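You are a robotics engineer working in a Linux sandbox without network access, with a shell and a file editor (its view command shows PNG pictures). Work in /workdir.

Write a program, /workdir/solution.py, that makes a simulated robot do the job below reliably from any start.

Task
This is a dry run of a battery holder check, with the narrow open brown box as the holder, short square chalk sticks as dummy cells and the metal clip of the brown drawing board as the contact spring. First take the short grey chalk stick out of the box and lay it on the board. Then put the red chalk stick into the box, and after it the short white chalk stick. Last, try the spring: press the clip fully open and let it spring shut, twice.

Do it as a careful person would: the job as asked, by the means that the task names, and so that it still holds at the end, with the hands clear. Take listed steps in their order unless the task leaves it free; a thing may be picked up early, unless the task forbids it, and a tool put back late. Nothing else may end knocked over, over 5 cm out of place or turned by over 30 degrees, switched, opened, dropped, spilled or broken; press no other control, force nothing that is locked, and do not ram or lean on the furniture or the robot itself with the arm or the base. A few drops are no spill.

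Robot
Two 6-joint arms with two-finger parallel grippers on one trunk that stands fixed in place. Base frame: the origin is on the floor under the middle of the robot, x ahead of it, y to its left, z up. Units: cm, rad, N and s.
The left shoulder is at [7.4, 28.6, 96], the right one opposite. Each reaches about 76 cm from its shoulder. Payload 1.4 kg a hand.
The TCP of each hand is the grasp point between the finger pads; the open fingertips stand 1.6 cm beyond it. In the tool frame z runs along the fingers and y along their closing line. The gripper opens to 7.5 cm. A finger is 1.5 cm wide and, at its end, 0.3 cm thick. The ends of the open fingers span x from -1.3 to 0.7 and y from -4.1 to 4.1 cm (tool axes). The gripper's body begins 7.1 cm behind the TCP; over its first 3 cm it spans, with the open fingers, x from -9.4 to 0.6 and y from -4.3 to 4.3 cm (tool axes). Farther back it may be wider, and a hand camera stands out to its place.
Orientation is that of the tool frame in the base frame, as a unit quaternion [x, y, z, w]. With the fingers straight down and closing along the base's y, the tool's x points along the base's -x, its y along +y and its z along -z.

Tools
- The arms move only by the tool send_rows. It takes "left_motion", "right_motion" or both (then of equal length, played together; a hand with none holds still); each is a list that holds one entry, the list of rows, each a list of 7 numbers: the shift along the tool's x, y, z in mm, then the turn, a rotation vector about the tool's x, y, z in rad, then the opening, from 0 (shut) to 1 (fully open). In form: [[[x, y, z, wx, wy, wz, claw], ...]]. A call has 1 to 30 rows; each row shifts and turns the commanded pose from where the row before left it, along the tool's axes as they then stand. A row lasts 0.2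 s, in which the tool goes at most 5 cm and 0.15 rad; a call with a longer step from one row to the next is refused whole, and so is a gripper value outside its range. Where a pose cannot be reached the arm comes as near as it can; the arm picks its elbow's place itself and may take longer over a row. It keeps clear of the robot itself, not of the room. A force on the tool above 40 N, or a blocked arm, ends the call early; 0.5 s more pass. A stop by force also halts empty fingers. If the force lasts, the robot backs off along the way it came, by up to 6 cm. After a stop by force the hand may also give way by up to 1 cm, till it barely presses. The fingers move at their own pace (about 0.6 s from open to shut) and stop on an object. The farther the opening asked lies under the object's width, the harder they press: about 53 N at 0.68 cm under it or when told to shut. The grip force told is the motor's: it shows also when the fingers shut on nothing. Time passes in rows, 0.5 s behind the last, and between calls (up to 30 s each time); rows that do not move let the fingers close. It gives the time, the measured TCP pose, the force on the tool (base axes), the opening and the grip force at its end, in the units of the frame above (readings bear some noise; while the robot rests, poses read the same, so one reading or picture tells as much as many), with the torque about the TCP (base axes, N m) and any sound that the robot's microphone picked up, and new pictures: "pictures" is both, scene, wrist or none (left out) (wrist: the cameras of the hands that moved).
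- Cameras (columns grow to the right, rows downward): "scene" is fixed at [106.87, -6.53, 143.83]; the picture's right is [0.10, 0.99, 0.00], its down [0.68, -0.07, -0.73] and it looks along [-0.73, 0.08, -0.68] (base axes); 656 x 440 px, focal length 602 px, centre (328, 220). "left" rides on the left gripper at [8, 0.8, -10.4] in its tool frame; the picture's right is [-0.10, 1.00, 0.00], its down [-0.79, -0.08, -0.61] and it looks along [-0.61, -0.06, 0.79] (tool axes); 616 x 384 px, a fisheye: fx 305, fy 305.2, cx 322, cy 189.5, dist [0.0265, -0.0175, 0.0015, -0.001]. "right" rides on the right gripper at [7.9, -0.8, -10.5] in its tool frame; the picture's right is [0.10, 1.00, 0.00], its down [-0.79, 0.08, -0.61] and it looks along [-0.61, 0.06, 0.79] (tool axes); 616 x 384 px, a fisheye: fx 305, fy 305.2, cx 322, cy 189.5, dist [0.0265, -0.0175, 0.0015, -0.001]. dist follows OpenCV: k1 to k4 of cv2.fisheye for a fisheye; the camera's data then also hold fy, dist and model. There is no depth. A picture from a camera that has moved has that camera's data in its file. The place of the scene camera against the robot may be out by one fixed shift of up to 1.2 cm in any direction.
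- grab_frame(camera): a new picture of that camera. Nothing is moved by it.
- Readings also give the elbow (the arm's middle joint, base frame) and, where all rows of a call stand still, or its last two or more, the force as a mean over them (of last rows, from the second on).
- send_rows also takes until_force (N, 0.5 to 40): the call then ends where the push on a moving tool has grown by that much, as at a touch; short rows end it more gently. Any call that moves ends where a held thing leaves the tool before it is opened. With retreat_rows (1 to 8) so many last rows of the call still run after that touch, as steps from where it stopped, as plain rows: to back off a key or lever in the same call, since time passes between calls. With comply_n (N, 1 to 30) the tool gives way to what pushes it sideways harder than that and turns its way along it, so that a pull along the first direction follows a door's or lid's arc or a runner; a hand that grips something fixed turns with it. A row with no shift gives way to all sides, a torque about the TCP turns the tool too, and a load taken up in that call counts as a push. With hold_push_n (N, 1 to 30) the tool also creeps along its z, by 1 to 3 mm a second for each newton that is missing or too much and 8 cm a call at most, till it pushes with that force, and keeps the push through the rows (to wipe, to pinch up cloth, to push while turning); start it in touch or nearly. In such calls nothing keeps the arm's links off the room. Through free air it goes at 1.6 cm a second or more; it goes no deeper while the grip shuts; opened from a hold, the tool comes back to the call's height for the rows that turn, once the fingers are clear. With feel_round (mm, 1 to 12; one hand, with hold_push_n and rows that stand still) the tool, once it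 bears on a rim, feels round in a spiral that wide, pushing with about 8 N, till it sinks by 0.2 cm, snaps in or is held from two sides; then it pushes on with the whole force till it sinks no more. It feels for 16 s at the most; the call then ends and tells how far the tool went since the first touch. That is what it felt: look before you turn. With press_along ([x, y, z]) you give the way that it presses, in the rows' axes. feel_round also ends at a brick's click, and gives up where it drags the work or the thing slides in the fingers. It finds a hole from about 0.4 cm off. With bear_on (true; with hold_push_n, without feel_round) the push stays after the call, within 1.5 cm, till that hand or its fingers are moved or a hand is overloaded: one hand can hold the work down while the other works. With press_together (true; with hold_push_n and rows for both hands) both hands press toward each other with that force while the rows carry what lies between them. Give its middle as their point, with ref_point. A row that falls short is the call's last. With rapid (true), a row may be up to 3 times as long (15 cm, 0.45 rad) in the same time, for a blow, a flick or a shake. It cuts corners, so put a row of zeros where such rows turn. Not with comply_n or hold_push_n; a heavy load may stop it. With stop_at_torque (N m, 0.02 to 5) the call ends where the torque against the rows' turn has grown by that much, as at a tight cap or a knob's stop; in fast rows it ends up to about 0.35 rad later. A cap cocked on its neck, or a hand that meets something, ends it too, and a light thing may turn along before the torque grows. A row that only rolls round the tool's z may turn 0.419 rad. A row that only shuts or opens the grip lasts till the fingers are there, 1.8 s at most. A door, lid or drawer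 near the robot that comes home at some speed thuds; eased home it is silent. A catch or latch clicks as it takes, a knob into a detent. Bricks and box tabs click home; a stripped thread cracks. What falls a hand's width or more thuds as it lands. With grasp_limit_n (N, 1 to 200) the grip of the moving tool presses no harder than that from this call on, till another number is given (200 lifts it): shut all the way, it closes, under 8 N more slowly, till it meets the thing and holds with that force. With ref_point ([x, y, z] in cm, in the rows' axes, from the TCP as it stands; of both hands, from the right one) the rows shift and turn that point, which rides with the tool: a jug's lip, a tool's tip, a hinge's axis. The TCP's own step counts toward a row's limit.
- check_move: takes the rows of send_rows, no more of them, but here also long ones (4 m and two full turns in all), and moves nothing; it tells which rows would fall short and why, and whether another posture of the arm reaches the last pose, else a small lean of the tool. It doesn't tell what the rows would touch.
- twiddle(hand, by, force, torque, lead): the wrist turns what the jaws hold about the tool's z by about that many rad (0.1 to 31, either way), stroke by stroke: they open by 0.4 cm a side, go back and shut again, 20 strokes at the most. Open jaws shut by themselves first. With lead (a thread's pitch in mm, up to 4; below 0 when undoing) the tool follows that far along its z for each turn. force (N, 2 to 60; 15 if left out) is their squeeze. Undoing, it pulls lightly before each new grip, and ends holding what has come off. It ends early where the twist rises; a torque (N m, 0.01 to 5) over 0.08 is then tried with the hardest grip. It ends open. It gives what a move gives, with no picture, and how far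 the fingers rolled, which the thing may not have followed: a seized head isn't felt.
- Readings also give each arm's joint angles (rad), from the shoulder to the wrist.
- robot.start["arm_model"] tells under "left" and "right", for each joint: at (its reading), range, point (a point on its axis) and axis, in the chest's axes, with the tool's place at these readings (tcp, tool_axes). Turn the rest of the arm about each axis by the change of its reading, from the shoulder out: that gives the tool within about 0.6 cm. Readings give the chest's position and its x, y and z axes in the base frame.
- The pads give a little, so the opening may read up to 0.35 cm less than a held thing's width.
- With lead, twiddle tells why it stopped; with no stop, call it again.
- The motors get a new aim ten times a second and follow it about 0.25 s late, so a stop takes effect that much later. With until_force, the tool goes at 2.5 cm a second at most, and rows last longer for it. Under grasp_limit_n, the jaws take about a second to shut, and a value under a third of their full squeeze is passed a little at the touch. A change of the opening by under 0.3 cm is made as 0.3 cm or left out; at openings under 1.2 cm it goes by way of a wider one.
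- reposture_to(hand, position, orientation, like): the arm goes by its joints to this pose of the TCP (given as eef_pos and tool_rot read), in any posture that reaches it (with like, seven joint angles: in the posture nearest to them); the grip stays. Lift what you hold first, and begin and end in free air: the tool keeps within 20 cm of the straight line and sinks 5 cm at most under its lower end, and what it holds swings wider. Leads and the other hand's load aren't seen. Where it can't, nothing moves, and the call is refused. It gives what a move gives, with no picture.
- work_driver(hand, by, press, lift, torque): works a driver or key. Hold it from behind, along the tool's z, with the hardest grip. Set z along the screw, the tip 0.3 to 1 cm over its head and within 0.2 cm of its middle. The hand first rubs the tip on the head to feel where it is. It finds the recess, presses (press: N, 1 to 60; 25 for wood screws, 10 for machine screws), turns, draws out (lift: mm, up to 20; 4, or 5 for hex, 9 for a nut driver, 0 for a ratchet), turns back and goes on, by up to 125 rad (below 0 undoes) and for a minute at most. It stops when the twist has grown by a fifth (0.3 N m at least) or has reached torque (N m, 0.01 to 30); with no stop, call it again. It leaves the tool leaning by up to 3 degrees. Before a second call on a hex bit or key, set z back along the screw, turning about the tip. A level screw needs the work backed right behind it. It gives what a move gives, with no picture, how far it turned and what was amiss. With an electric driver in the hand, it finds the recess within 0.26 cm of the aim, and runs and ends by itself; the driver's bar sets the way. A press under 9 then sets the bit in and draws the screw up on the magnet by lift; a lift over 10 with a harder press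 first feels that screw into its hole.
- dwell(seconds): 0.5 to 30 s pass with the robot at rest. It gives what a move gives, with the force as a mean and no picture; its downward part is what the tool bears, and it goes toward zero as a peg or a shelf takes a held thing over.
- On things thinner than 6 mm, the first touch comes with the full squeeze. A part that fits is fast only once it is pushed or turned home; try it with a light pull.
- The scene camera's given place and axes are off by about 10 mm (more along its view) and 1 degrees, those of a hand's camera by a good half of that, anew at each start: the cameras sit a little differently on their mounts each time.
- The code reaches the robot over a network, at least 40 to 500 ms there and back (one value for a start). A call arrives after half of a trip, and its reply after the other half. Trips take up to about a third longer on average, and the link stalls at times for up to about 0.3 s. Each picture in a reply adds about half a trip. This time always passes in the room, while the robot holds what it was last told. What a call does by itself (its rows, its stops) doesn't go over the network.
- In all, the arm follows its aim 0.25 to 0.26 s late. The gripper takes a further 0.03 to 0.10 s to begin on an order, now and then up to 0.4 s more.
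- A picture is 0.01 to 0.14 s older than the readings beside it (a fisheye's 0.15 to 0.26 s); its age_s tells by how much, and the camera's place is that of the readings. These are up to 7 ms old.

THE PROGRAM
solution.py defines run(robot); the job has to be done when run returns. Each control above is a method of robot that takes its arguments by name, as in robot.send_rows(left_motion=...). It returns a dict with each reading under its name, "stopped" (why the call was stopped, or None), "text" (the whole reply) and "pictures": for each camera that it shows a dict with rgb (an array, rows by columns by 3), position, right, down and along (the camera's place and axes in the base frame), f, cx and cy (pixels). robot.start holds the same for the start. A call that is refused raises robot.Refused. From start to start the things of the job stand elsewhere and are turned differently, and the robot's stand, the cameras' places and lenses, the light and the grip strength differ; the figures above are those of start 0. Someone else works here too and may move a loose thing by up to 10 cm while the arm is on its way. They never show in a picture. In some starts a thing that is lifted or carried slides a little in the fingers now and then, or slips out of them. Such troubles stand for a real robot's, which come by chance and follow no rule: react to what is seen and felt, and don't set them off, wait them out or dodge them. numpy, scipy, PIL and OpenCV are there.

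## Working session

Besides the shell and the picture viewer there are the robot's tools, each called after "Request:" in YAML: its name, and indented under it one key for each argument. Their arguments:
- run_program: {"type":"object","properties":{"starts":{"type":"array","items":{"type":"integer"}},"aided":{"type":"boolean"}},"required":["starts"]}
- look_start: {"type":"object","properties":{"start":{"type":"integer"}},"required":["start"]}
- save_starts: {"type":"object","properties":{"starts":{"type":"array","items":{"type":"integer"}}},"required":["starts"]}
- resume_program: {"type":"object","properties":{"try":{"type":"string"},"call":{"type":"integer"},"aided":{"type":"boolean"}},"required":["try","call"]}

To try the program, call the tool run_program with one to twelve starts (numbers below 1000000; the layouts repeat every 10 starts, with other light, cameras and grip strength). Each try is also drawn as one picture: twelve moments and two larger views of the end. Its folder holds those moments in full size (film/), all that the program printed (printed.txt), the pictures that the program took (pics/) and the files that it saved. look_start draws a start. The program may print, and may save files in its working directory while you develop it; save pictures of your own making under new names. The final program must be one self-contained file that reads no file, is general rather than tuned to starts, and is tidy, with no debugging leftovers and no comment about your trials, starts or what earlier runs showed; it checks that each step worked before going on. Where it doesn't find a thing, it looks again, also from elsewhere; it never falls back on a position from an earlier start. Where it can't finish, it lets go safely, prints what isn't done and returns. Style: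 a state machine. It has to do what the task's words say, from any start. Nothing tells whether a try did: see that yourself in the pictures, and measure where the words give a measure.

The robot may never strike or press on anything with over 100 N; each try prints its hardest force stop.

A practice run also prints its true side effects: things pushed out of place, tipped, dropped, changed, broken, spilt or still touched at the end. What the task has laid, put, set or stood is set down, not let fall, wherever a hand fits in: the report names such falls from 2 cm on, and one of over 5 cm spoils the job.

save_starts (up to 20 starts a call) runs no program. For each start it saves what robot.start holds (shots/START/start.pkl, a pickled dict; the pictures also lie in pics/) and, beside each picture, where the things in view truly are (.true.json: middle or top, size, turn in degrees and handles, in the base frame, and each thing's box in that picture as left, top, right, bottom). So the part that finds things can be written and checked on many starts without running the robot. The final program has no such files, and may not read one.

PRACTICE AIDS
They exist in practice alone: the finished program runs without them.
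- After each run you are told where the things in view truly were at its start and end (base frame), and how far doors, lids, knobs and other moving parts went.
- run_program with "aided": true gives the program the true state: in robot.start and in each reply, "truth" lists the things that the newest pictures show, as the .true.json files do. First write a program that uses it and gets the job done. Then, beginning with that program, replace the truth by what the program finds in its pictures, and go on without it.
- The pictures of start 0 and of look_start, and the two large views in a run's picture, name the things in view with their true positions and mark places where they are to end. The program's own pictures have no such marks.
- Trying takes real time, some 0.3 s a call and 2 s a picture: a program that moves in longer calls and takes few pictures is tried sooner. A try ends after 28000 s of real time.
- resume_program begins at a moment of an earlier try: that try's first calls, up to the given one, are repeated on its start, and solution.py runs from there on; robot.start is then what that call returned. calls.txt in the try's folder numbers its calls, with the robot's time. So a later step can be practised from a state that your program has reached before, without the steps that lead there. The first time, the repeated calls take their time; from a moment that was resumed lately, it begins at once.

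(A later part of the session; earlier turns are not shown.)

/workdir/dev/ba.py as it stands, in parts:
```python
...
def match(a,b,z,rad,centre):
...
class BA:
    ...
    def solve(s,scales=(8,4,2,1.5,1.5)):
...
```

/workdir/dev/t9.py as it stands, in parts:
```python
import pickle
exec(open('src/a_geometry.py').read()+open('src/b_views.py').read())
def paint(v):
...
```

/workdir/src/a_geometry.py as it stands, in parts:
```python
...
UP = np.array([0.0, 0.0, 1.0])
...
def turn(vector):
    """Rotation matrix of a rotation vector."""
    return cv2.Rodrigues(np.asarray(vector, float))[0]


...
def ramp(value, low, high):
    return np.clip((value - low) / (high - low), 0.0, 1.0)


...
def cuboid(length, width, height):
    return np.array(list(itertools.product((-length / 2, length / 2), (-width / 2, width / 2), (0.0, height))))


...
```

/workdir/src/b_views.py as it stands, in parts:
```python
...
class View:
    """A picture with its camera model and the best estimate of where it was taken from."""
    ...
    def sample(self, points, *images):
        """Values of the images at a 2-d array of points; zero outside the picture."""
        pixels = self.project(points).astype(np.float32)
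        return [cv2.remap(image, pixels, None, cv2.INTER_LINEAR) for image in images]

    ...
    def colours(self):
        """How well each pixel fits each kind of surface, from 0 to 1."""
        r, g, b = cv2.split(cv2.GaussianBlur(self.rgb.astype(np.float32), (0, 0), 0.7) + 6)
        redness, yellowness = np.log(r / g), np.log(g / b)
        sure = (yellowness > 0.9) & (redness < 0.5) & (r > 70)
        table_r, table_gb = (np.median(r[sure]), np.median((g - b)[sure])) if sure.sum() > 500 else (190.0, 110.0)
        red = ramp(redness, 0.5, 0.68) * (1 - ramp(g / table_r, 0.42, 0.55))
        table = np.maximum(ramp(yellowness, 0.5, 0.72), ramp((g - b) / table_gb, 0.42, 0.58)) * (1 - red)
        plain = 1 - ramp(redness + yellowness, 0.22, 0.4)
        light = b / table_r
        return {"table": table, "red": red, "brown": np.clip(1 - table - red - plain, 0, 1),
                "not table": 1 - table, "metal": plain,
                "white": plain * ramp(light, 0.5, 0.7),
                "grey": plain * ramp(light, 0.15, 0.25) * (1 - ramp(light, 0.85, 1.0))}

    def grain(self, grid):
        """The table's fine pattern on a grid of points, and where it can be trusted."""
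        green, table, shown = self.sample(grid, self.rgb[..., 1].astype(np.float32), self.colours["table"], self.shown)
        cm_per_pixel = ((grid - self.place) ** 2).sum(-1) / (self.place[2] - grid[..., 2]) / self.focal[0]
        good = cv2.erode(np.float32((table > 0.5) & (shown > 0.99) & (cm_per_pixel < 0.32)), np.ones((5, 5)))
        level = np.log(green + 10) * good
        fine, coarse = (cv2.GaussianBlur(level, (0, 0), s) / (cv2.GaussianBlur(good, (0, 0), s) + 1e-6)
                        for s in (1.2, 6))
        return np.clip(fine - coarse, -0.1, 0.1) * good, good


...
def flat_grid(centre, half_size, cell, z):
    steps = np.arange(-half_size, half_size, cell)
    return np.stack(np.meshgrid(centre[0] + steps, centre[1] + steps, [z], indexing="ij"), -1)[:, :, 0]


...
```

View /workdir/tmp/f.png

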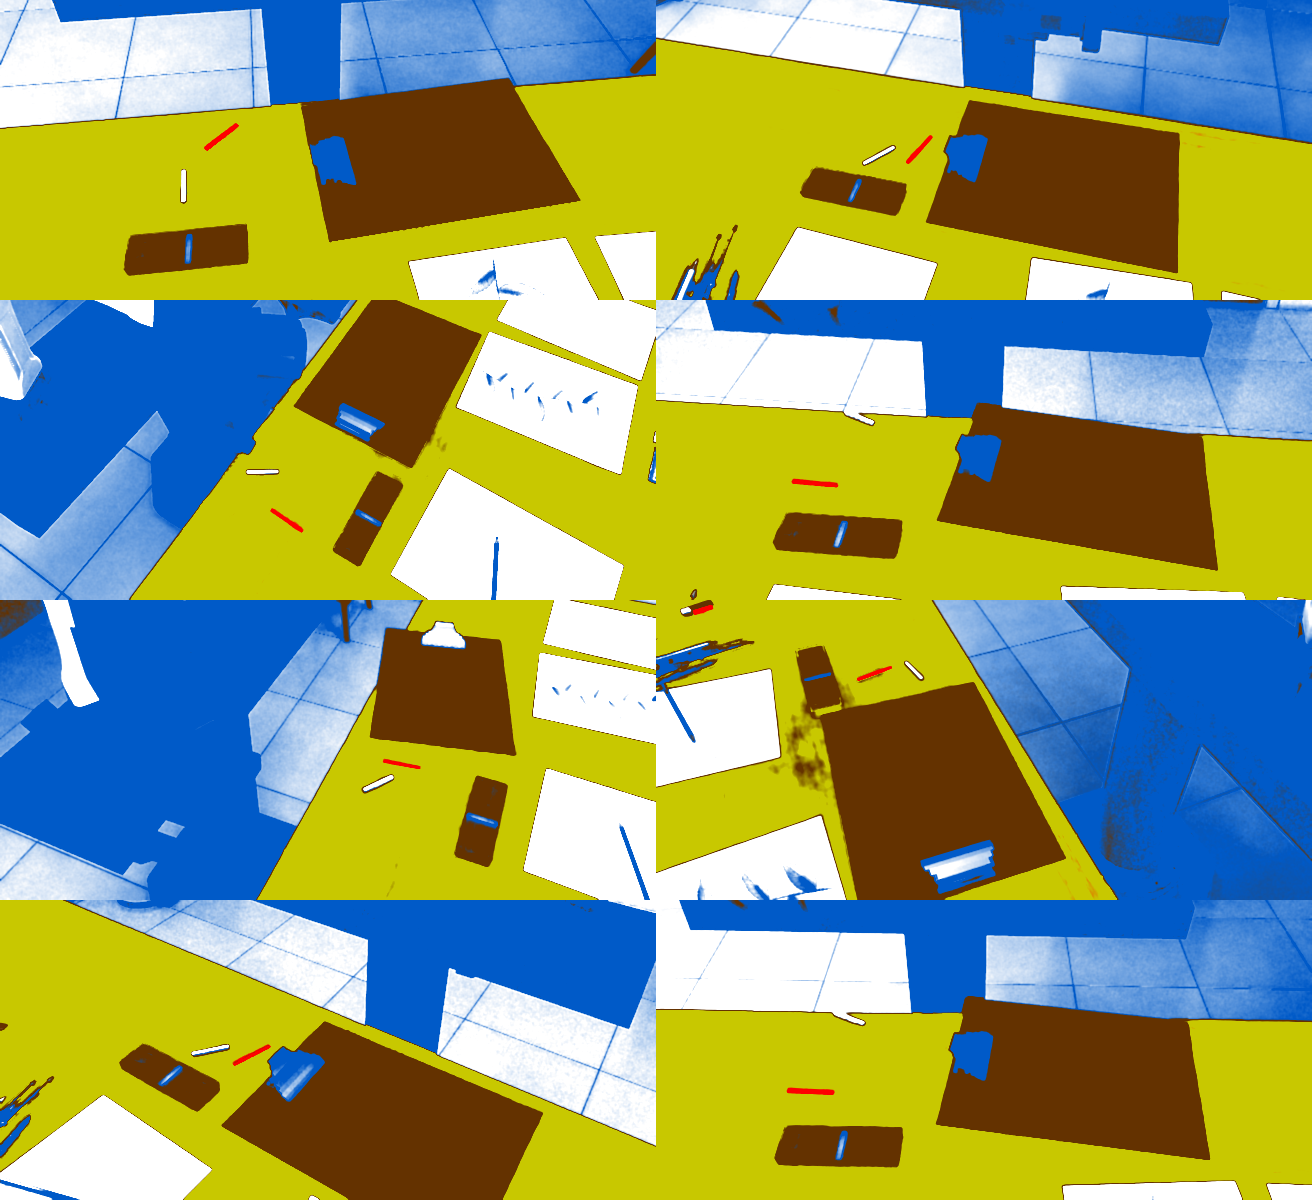

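View /workdir/tmp/f2.png

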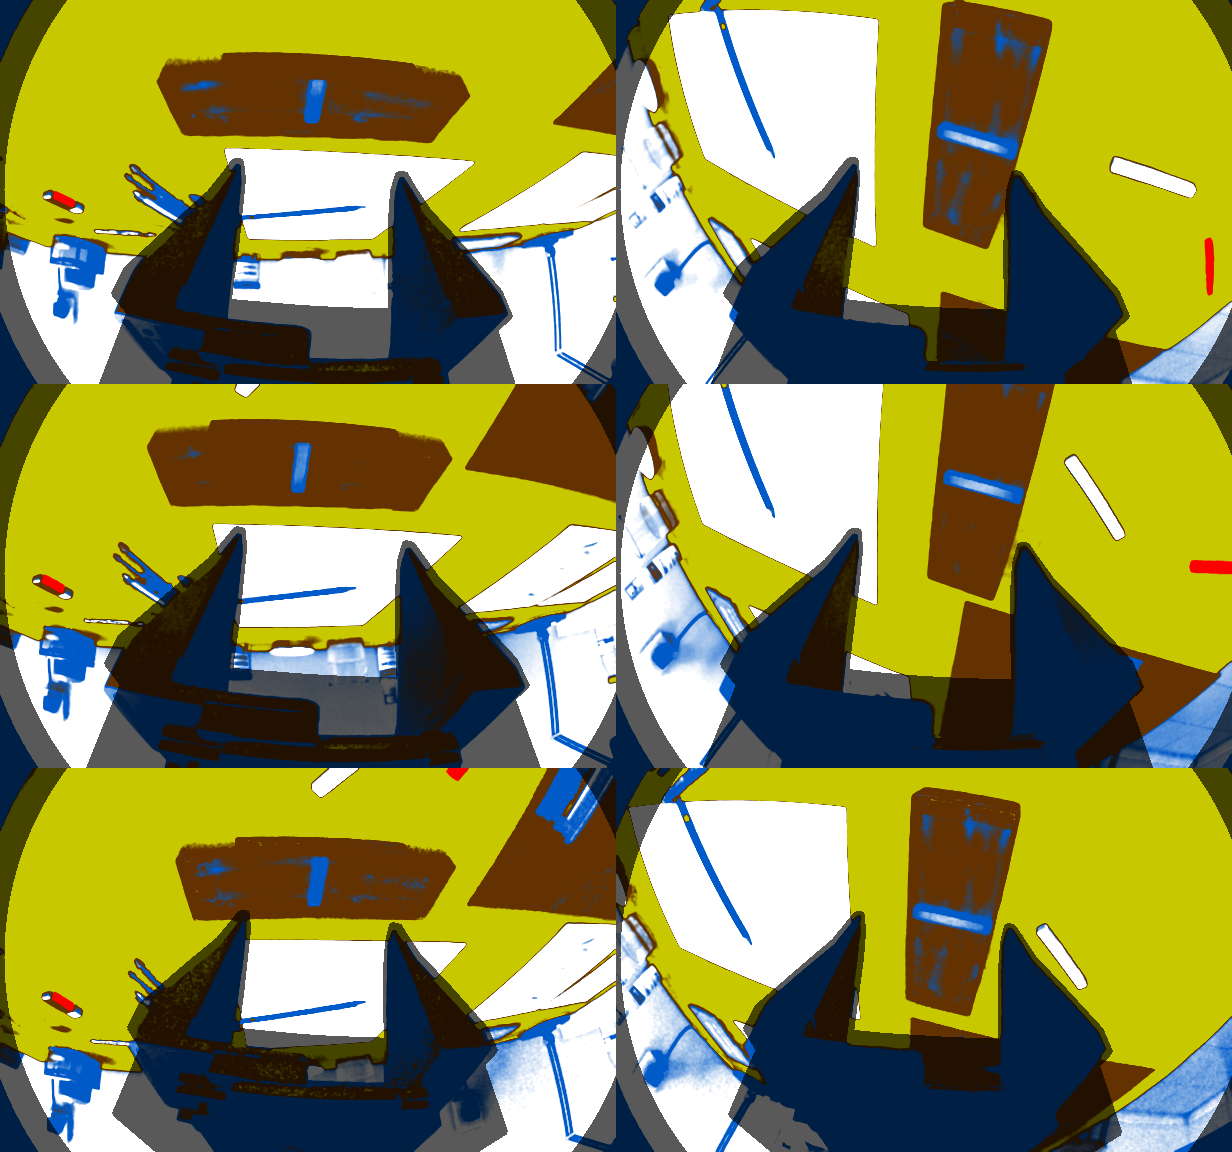

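```bash
cd /workdir; python3 - <<'EOF'
s=open('src/b_views.py').read()
old=s[s.index('        red = ramp(redness'):s.index('    def grain(')]
new='''        red = ramp(redness, 0.5, 0.68) * (1 - ramp(g / table_r, 0.42, 0.55))
        plain = 1 - ramp(redness + yellowness, 0.22, 0.4)
        glare = np.maximum(ramp(r / table_r, 0.95, 1.1), ramp((g - b) / table_gb, 0.45, 0.65))
        wood, light = (1 - red) * (1 - plain), b / table_r
        return {"table": wood * np.maximum(ramp(yellowness, 0.6, 0.9), glare),
                "brown": wood * (1 - ramp(yellowness, 0.45, 1.15)) * (1 - glare),
                "red": red,
                "metal": plain,
                "white": plain * ramp(light, 0.5, 0.7),
                "grey": plain * ramp(light, 0.15, 0.25) * (1 - ramp(light, 0.85, 1.0))}

'''
s=s.replace(old,new).replace('''        table_r, table_gb = (np.median(r[sure]), np.median((g - b)[sure])) if sure.sum() > 500 else (190.0, 110.0)
''','''        table_r, table_gb = (np.median(r[sure]), np.median((g - b)[sure])) if sure.sum() > 500 else (190.0, 110.0)
''')
open('src/b_views.py','w').write(s)
EOF
cat > src/c_things.py <<'EOF'
# ------------------------------------------------------------------------------------ things

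@dataclass(frozen=True)
class Kind:
    name: str
    colour: str
    length: float
    width: float
    height: float


STICK_SIDE = 0.63
GREY = Kind("grey stick", "grey", 4.7, STICK_SIDE, STICK_SIDE)
RED = Kind("red stick", "red", 6.5, STICK_SIDE, STICK_SIDE)
WHITE = Kind("white stick", "white", 5.6, STICK_SIDE, STICK_SIDE)
STICKS = (GREY, RED, WHITE)
BOX = Kind("box", "brown", 15.0, 5.0, 1.8)
BOARD = Kind("board", "brown", 35.0, 25.0, 0.4)
BOX_WALL = 0.15


@dataclass(frozen=True, eq=False)
class Thing:
    """A block that lies flat, with the middle of its underside at `foot` and its length along `yaw`."""

    kind: Kind
    foot: np.ndarray
    yaw: float
    score: float = 0.0
    seen: float = 0.0
    scale: float = 1.0

    def world(self, local):
        return self.foot + np.asarray(local) @ turn(self.yaw * UP).T

    def local(self, points):
        return (points - self.foot) @ turn(self.yaw * UP)

    def corners(self):
        return self.world(self.scale * cuboid(self.kind.length, self.kind.width, self.kind.height))

    def inset(self, points):
        """How far inside the footprint the points lie; negative outside."""
        return ([self.kind.length / 2, self.kind.width / 2] - np.abs(self.local(points)[..., :2])).min(-1)

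    def gap(self, points):
        """Distance from the block of the nearest of the points; negative if one is inside or under it."""
        local = self.local(points)
        beyond = np.c_[np.abs(local[:, :2]) - [self.kind.length / 2, self.kind.width / 2],
                       local[:, 2] - self.kind.height]
        return (np.linalg.norm(np.maximum(beyond, 0), axis=1) + np.minimum(beyond.max(1), 0)).min()

    def part(self, x, y, length, width, height):
        return Thing(Kind("part", "", length, width, height), self.world([x, y, 0]), self.yaw)


def outline(view, corners):
    """Points around a convex body's outline as the view sees it, at its middle height, with outward normals."""
    level = (corners[:, 2].min() + corners[:, 2].max()) / 2
    flat = view.place + (corners - view.place) * ((view.place[2] - level) / (view.place[2] - corners[:, 2:]))
    hull = flat[cv2.convexHull(np.float32(flat[:, :2]), returnPoints=False).ravel()]
    edges = np.roll(hull, -1, axis=0) - hull
    lengths = np.linalg.norm(edges, axis=1)
    points, normals = [], []
    for start, edge, length in zip(hull, edges, lengths):
        if length > 0.015 * lengths.sum():
            count = max(5, int(120 * length / lengths.sum()))
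            points.append(start + np.linspace(0.12, 0.88, count)[:, None] * edge)
            normals.append(np.tile(np.cross(edge, UP) / length, (count, 1)))
    return np.vstack(points), np.vstack(normals)


def behind_box(view, points, box):
    """Which of the points a wall of the box hides from the view."""
    rim_z = box.foot[2] + BOX.height
    at_rim = points + (view.place - points) * ((rim_z - points[:, 2:]) / (view.place[2] - points[:, 2:]))
    return np.where(box.inset(points) > -0.3, box.inset(at_rim) < 0.35, box.inset(at_rim) > -0.2)


def fit(view, thing, reach, box=None, free_scale=False):
    """Moves a thing till its outline lies on the edges of its colour, and scores the match."""
    colour = view.colours[thing.kind.colour]
    band = 0.25 if thing.kind.width < 1 else 0.4
    cell = band / 6
    for span in np.maximum(reach * np.array([1, 1, 0.5, 0.3, 0.2]), 0.3):
        points, normals = outline(view, thing.corners())
        steps = cell * np.arange(-round(span / cell) - 6, round(span / cell) + 7)
        value, shown = view.sample(points[:, None] + steps[:, None] * normals[:, None], colour, view.shown)
        drop = cv2.filter2D(value, -1, np.float32([[1, 2, 3, 4, 5, 6, 0, -6, -5, -4, -3, -2, -1]]) / 21)
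        drop = (drop * (cv2.erode(shown, np.ones((1, 13))) > 0.99) * (1 - 0.25 * (steps / span) ** 2))[:, 6:-6]
        offset = steps[6:-6][drop.argmax(1)]
        open_to_view = ~behind_box(view, points, box) if box else np.ones(len(points), bool)
        used = (drop.max(1) > 0.22) & open_to_view
        arms = points - thing.foot
        rows = np.c_[normals[:, :2], np.cross(arms, normals)[:, 2], (arms * normals).sum(1) * free_scale][used]
        change = np.zeros(4)
        for tolerance in span * np.array([2, 0.6, 0.3, 0.2]):
            weighted = rows.T / (1 + ((offset[used] - rows @ change) / tolerance) ** 2)
            change = np.linalg.solve(weighted @ rows + np.diag([0.3, 0.3, 1, 1]), weighted @ offset[used])
        thing = replace(thing, foot=thing.foot + [*change[:2], 0], yaw=thing.yaw + change[2],
                        scale=thing.scale * (1 + change[3]))
    return scored(view, thing, box)


def scored(view, thing, box=None):
    """The thing with how much of its outline the view shows, and how well its four sides match there."""
    points, normals = outline(view, thing.corners())
    steps = np.array([-0.3, 0.4]) if thing.kind.width < 1 else np.array([-0.6, 0.6])
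    value, shown = view.sample(points[:, None] + steps[:, None] * normals[:, None],
                               view.colours[thing.kind.colour], view.shown)
    known = (shown.min(1) > 0.99) & (~behind_box(view, points, box) if box else True)
    sides = np.round((np.arctan2(normals[:, 1], normals[:, 0]) - thing.yaw) / (np.pi / 2)) % 4
    contrast = value[:, 0] - value[:, 1]
    weight = np.where(sides % 2, 1.0, 0.6) / np.bincount(np.int32(sides), minlength=4)[np.int32(sides)] * known
    return replace(thing, score=contrast @ weight / max(weight.sum(), 1e-6), seen=known.mean())


def candidates(view, kind, middle, half_size, table_z, count=4):
    """The places in a square of the table that look most like the kind of thing."""
    cell, ring = (0.2, 0.6) if kind.width < 1 else (kind.length / 35, kind.length / 10)
    grid = flat_grid(middle, half_size, cell, table_z + kind.height / 2)
    value, shown = view.sample(grid, view.colours[kind.colour], view.shown)
    signed = (2 * value - 1) * shown
    size = int((np.hypot(kind.length, kind.width) / 2 + 2 * ring) / cell)
    stencil = np.stack(np.meshgrid(*[cell * np.arange(-size, size + 1)] * 2, [0], indexing="ij"), -1)[:, :, 0]
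    yaws, scores = np.linspace(0, np.pi, 30, endpoint=False), []
    for yaw in yaws:
        inset = Thing(kind, np.zeros(3), yaw).inset(stencil)
        inside, around = inset >= 0, (inset < -ring / 2) & (inset > -1.5 * ring)
        kernel = np.float32(inside / inside.sum() - around / around.sum())
        scores.append(cv2.filter2D(signed, -1, kernel, borderType=cv2.BORDER_CONSTANT))
    best, best_yaw = np.max(scores, axis=0), yaws[np.argmax(scores, axis=0)]
    for _ in range(count):
        at = np.unravel_index(best.argmax(), best.shape)
        if best[at] > 0.6:
            yield Thing(kind, np.r_[grid[at][:2], table_z], best_yaw[at])
        best[np.linalg.norm(grid - grid[at], axis=-1) < kind.length / 2] = 0


EOF
cat > dev/t10.py <<'EOF'
import pickle,json,sys,time
exec(open('src/a_geometry.py').read()+open('src/b_views.py').read()+open('src/c_things.py').read())
N={'willow box':BOX,'grey pastel stick':GREY,'sanguine pastel stick':RED,'white pastel stick':WHITE,'drawing board':BOARD}
for i in range(20):
    st=pickle.load(open(f'shots/{i}/start.pkl','rb')); v=View(st['pictures']['scene']); t0=time.time()
    T={N[t['name']]:np.array(t.get('centre',t.get('top'))) for t in json.load(open(f'shots/{i}/pics/000_scene.true.json'))['things'] if t['name'] in N}
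    out=''; box=None
    for k in (BOARD,BOX,GREY,RED,WHITE):
        c=[fit(v,t,1.5 if k.width>1 else 0.6,box,k is BOARD) for t in candidates(v,k,[50,0],40,76)]
        c=sorted([t for t in c if t.seen>0.4],key=lambda t:-t.score)
        if k is BOX: box=c[0]
        if not c: out+=' NONE |'; continue
        d=c[0].foot[:2]-T[k][:2]
        out+=' %s %5.1f %5.1f s%.2f v%.2f n%.2f'%(k.name[:4],*d,c[0].score,c[0].seen,c[1].score if len(c)>1 else 0)+(' x%.3f'%c[0].scale if k is BOARD else '')+' |'
    print('%2d'%i,out,round(time.time()-t0,1))
EOF
python3 dev/t10.py
```

```text
 0  boar   1.3  -0.9 s0.96 v1.00 n0.00 x0.990 | box   1.6  -0.7 s1.00 v1.00 n0.51 | grey   1.3  -0.8 s0.99 v0.80 n0.56 | red    1.7  -0.8 s0.97 v1.00 n0.47 | whit   1.3  -0.8 s0.81 v1.00 n0.63 | 0.8
 1  boar  -0.3  -1.0 s0.89 v0.78 n0.30 x1.003 | box  -1.1  -1.9 s0.98 v1.00 n0.52 | grey  -1.2  -2.1 s0.96 v0.84 n0.81 | red   -1.1  -1.3 s0.86 v1.00 n0.36 | whit  -1.2  -1.9 s0.68 v1.00 n0.52 | 0.7
 2  boar  -2.4   0.3 s0.92 v1.00 n0.19 x1.001 | box  -2.0   0.4 s0.99 v1.00 n0.51 | grey  -2.0   0.2 s0.98 v0.78 n0.86 | red   -2.1   0.2 s0.91 v1.00 n0.43 | whit  24.9 -16.5 s0.94 v0.71 n0.73 | 0.7
 3  boar   0.6  -0.6 s0.89 v0.84 n0.39 x0.987 | box   0.8  -0.4 s0.96 v1.00 n0.57 | grey   0.8  -0.6 s1.00 v0.90 n0.85 | red    0.7  -0.5 s0.80 v1.00 n0.47 | whit   0.8  -0.7 s0.92 v1.00 n0.58 | 0.7
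 4  boar  -0.8   0.4 s0.86 v1.00 n0.25 x0.981 | box  -0.3   1.3 s0.98 v1.00 n0.58 | grey  -0.8   1.0 s0.92 v0.78 n0.51 | red    0.0   1.2 s0.42 v1.00 n0.19 | whit  -0.2   1.2 s0.77 v1.00 n0.57 | 0.7
 5  boar  -1.4   3.1 s1.00 v0.90 n0.31 x1.020 | box  -1.6   2.0 s0.99 v1.00 n0.51 | grey  -2.2   2.2 s0.83 v0.78 n0.53 | red   -1.7   2.4 s0.81 v1.00 n0.31 | whit  -2.4   2.6 s0.90 v1.00 n0.64 | 0.7
 6  boar  -2.0  -0.5 s0.88 v1.00 n0.00 x1.009 | box  -1.5  -1.2 s1.00 v1.00 n0.49 | grey  -1.6  -1.0 s0.99 v0.83 n0.77 | red   -1.7  -1.3 s0.93 v1.00 n0.31 | whit  -1.7  -1.1 s0.83 v1.00 n0.51 | 0.7
 7  boar  -0.0  -1.2 s0.96 v1.00 n0.41 x0.987 | box  -0.5  -0.9 s0.89 v1.00 n0.50 | grey  -0.6  -0.9 s1.00 v0.82 n0.79 | red   -0.5  -0.8 s0.93 v1.00 n0.28 | whit  -0.5  -0.8 s0.92 v1.00 n0.51 | 0.7
 8  boar  -0.1   0.1 s0.79 v1.00 n0.00 x0.965 | box  -0.7  -0.3 s1.00 v1.00 n0.58 | grey  -1.4  -0.5 s0.99 v0.77 n0.51 | red   -0.6  -0.3 s0.89 v1.00 n0.31 | whit  27.0  48.2 s0.77 v0.55 n0.63 | 0.7
 9  boar   2.1   1.4 s0.87 v1.00 n0.29 x1.013 | box   2.0   0.3 s0.91 v1.00 n0.50 | grey   2.0   0.4 s0.91 v0.81 n0.79 | red    1.9   0.8 s0.73 v1.00 n0.28 | whit   1.7   0.8 s0.96 v1.00 n0.48 | 0.7
10  boar   2.0   0.3 s0.98 v1.00 n0.00 x1.004 | box   1.6  -0.4 s0.97 v1.00 n0.52 | grey   1.0  -0.4 s0.91 v0.82 n0.69 | red    1.3  -0.2 s0.92 v1.00 n0.45 | whit   1.1  -0.3 s0.97 v1.00 n0.64 | 0.7
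11  boar   0.9  -1.4 s0.93 v1.00 n0.29 x0.976 | box   0.6  -0.9 s0.98 v1.00 n0.51 | grey   0.6  -1.1 s0.99 v0.82 n0.51 | red    1.0  -0.8 s0.77 v1.00 n0.33 | whit   0.7  -1.1 s0.84 v1.00 n0.55 | 0.7
12  boar  -0.2   0.3 s0.90 v0.79 n0.42 x0.992 | box   0.1   0.5 s1.00 v1.00 n0.52 | grey  -0.1   0.2 s0.97 v0.83 n0.88 | red   -0.0   0.3 s0.78 v1.00 n0.36 | whit  -0.1   0.1 s0.56 v1.00 n0.50 | 0.7
13  boar  -0.4  -0.2 s0.92 v0.91 n0.08 x0.997 | box  -1.2  -0.7 s0.74 v1.00 n0.50 | grey -25.6  47.8 s0.46 v1.00 n0.46 | red   -1.3  -0.4 s0.64 v1.00 n0.27 | whit  -1.0  -0.9 s0.59 v1.00 n0.50 | 0.7
14  boar   1.0  -1.7 s0.79 v1.00 n0.23 x0.982 | box   0.6  -1.3 s0.96 v1.00 n0.51 | grey   0.7  -1.3 s1.00 v0.90 n0.78 | red    1.1  -1.3 s0.86 v1.00 n0.37 | whit   0.8  -1.2 s0.83 v1.00 n0.50 | 0.7
15  boar  -0.9   1.6 s0.91 v0.92 n0.43 x0.991 | box  -0.8   1.7 s1.00 v1.00 n0.58 | grey  -1.4   1.5 s0.96 v0.78 n0.58 | red   -0.3   1.6 s0.70 v1.00 n0.27 | whit  -0.8   1.4 s0.70 v1.00 n0.54 | 0.7
16  boar   2.4   1.7 s0.88 v0.78 n0.00 x0.980 | box   2.9   2.5 s0.98 v1.00 n0.50 | grey   2.9   2.2 s0.97 v0.84 n0.52 | red    3.6   2.5 s0.78 v1.00 n0.33 | whit   3.0   2.5 s0.68 v1.00 n0.61 | 0.7
17  boar  -0.5  -2.1 s0.91 v0.88 n0.00 x0.972 | box  -0.4  -1.4 s1.00 v1.00 n0.50 | grey  -0.4  -1.6 s0.99 v0.83 n0.67 | red    0.3  -1.5 s0.78 v1.00 n0.34 | whit  -0.5  -2.0 s0.77 v1.00 n0.52 | 0.7
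18  boar   0.3  -1.7 s0.91 v1.00 n0.39 x0.991 | box   0.3  -1.9 s1.00 v1.00 n0.55 | grey   0.0  -2.0 s1.00 v0.77 n0.51 | red    0.3  -2.0 s0.97 v1.00 n0.39 | whit  -0.1  -2.3 s0.66 v1.00 n0.53 | 0.7
19  boar   0.5   0.5 s0.88 v1.00 n0.24 x0.988 | box   0.8   0.5 s0.97 v1.00 n0.50 | grey   0.6   0.7 s0.96 v0.89 n0.87 | red    1.1   0.4 s0.53 v1.00 n0.18 | whit   0.8   0.4 s0.82 v1.00 n0.51 | 0.7
```

```bash
cd /workdir; ls; ls src dev runs; cat src/a_geometry.py
```

```text
dev
pics
runs
shots
solution.py
src
start0
tmp
dev:
ba.py
base.py
cam.py
e1.py
e2.py
gt.py
kin.py
t1.py
t10.py
t2.py
t3.py
t4.py
t5.py
t6.py
t7.py
t8.py
t9.py

runs:
002_start0
003_start0
003_start1
003_start2

src:
a_geometry.py
b_views.py
c_things.py
"""Dry run of a battery holder check with three chalk sticks, a box and a drawing board's clip.

The arms' readings are some degrees off, so every wrist picture is matched to the grain of the
table, which calibrates the arms and cameras as the job goes on. Things are found by colour and
outline, and the fingers are steered to them by sight. Lengths are in cm, angles in rad.
"""
import itertools
from dataclasses import dataclass, replace
from functools import cached_property

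import cv2
import numpy as np

UP = np.array([0.0, 0.0, 1.0])
FINGERS_DOWN = np.diag([-1.0, 1.0, -1.0])
TABLE_GUESS = 76.0

# The hand, in its tool frame.
FULL_OPENING = 7.5
TIP = np.array([0.1, 0.0, 1.6])
FINGER_APEX = np.array([0.6, 0.15, 1.6])
FINGER_FRONT = 0.65
FINGER_SECTIONS = [(1.6, -0.4, 0.3), (0.65, -1.45, 0.45), (-0.9, -2.6, 0.75), (-2.6, -3.5, 1.45),
                   (-5.2, -5.1, 2.55), (-6.2, -9.4, 2.55)]  # z, rear x, thickness
CAMERA_CORNER = np.array([10.0, 0.0, -10.0])


# ---------------------------------------------------------------------------------- geometry

def turn(vector):
    """Rotation matrix of a rotation vector."""
    return cv2.Rodrigues(np.asarray(vector, float))[0]


def turn_vector(matrix):
    return cv2.Rodrigues(np.ascontiguousarray(matrix, float))[0].ravel()


def unit(angle):
    return np.array([np.cos(angle), np.sin(angle), 0.0])


def wrap(angle, period=2 * np.pi):
    return (angle + period / 2) % period - period / 2


def ramp(value, low, high):
    return np.clip((value - low) / (high - low), 0.0, 1.0)


def skew(vectors):
    return np.cross(np.eye(3), vectors[..., None, :])


def attitude(heading, pitch=0.0, roll=0.0):
    """Tool axes that close across `heading`, pitched along that line and rolled about it."""
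    return turn(heading * UP) @ turn([roll, 0, 0]) @ turn([0, -pitch, 0]) @ FINGERS_DOWN


def cuboid(length, width, height):
    return np.array(list(itertools.product((-length / 2, length / 2), (-width / 2, width / 2), (0.0, height))))


def finger_sections(opening):
    """Corners of the fingers' cross-sections in the tool frame: [finger, section, corner, xyz]."""
    return np.array([[[(x, side * (opening / 2 + y), z) for x in (rear, FINGER_FRONT) for y in (0, thickness)]
                      for z, rear, thickness in FINGER_SECTIONS] for side in (-1, 1)])


class Kinematics:
    """One arm's joint model, in the base frame."""

    MIN_ELBOW = 0.6
    JOINT_MARGIN = 0.05

    def __init__(self, start, side):
        model = start["arm_model"][side]
        chest, origin = np.array(start["chest axes"], float).T, np.array(start["chest position"], float)
        self.joints = [i for i, axis in enumerate(model["axis"]) if np.any(axis)]
        self.rest = np.array(model["at"])[self.joints]
        self.low, self.high = (np.array(model["range"])[self.joints] + [self.JOINT_MARGIN, -self.JOINT_MARGIN]).T
        self.low[2] = self.MIN_ELBOW
        self.points = np.array(model["point"])[self.joints] @ chest.T + origin
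        self.axes = np.array(model["axis"])[self.joints] @ chest.T
        self.axes /= np.linalg.norm(self.axes, axis=1, keepdims=True)
        self.tcp = chest @ model["tcp"] + origin
        self.tool = nearest_rotation(chest @ np.array(model["tool_axes"]).T)

    def chain(self, q):
        """TCP, tool axes, and each joint's axis and point."""
        rotation, shift, axes, points = np.eye(3), np.zeros(3), [], []
        for axis, point, angle in zip(self.axes, self.points, q - self.rest):
            axes.append(rotation @ axis)
            points.append(rotation @ point + shift)
            rotation = rotation @ turn(axis * angle)
            shift = points[-1] - rotation @ point
        return rotation @ self.tcp + shift, rotation @ self.tool, np.array(axes), np.array(points)

    def forward(self, q):
        return self.chain(q)[:2]

    def inverse(self, tcp, tool, q, offsets):
        """Joint readings that bring the tool to a pose, given the readings' offsets; None if out of reach."""
        last = np.inf
        for _ in range(40):
            at, rotation, axes, points = self.chain(q + offsets)
            error = np.r_[tcp - at, 20 * turn_vector(tool @ rotation.T)]
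            size = np.linalg.norm(error)
            if size < 0.01:
                return q
            if abs(last - size) < 0.01 * size:
                break
            last = size
            jacobian = np.vstack([np.cross(axes, at - points).T, 20 * axes.T])
            step = np.linalg.solve(jacobian.T @ jacobian + 0.05 * np.eye(6), jacobian.T @ error)
            q = np.clip(q + step * min(1.0, 0.6 / np.abs(step).max()), self.low, self.high)
        return None

    def bearing(self, point):
        return np.arctan2(point[1] - self.points[0, 1], point[0] - self.points[0, 0])

    def radius(self, point):
        return np.linalg.norm((point - self.points[0])[:2])


def nearest_rotation(matrix):
    u, _, vt = np.linalg.svd(matrix)
    return u @ vt
```

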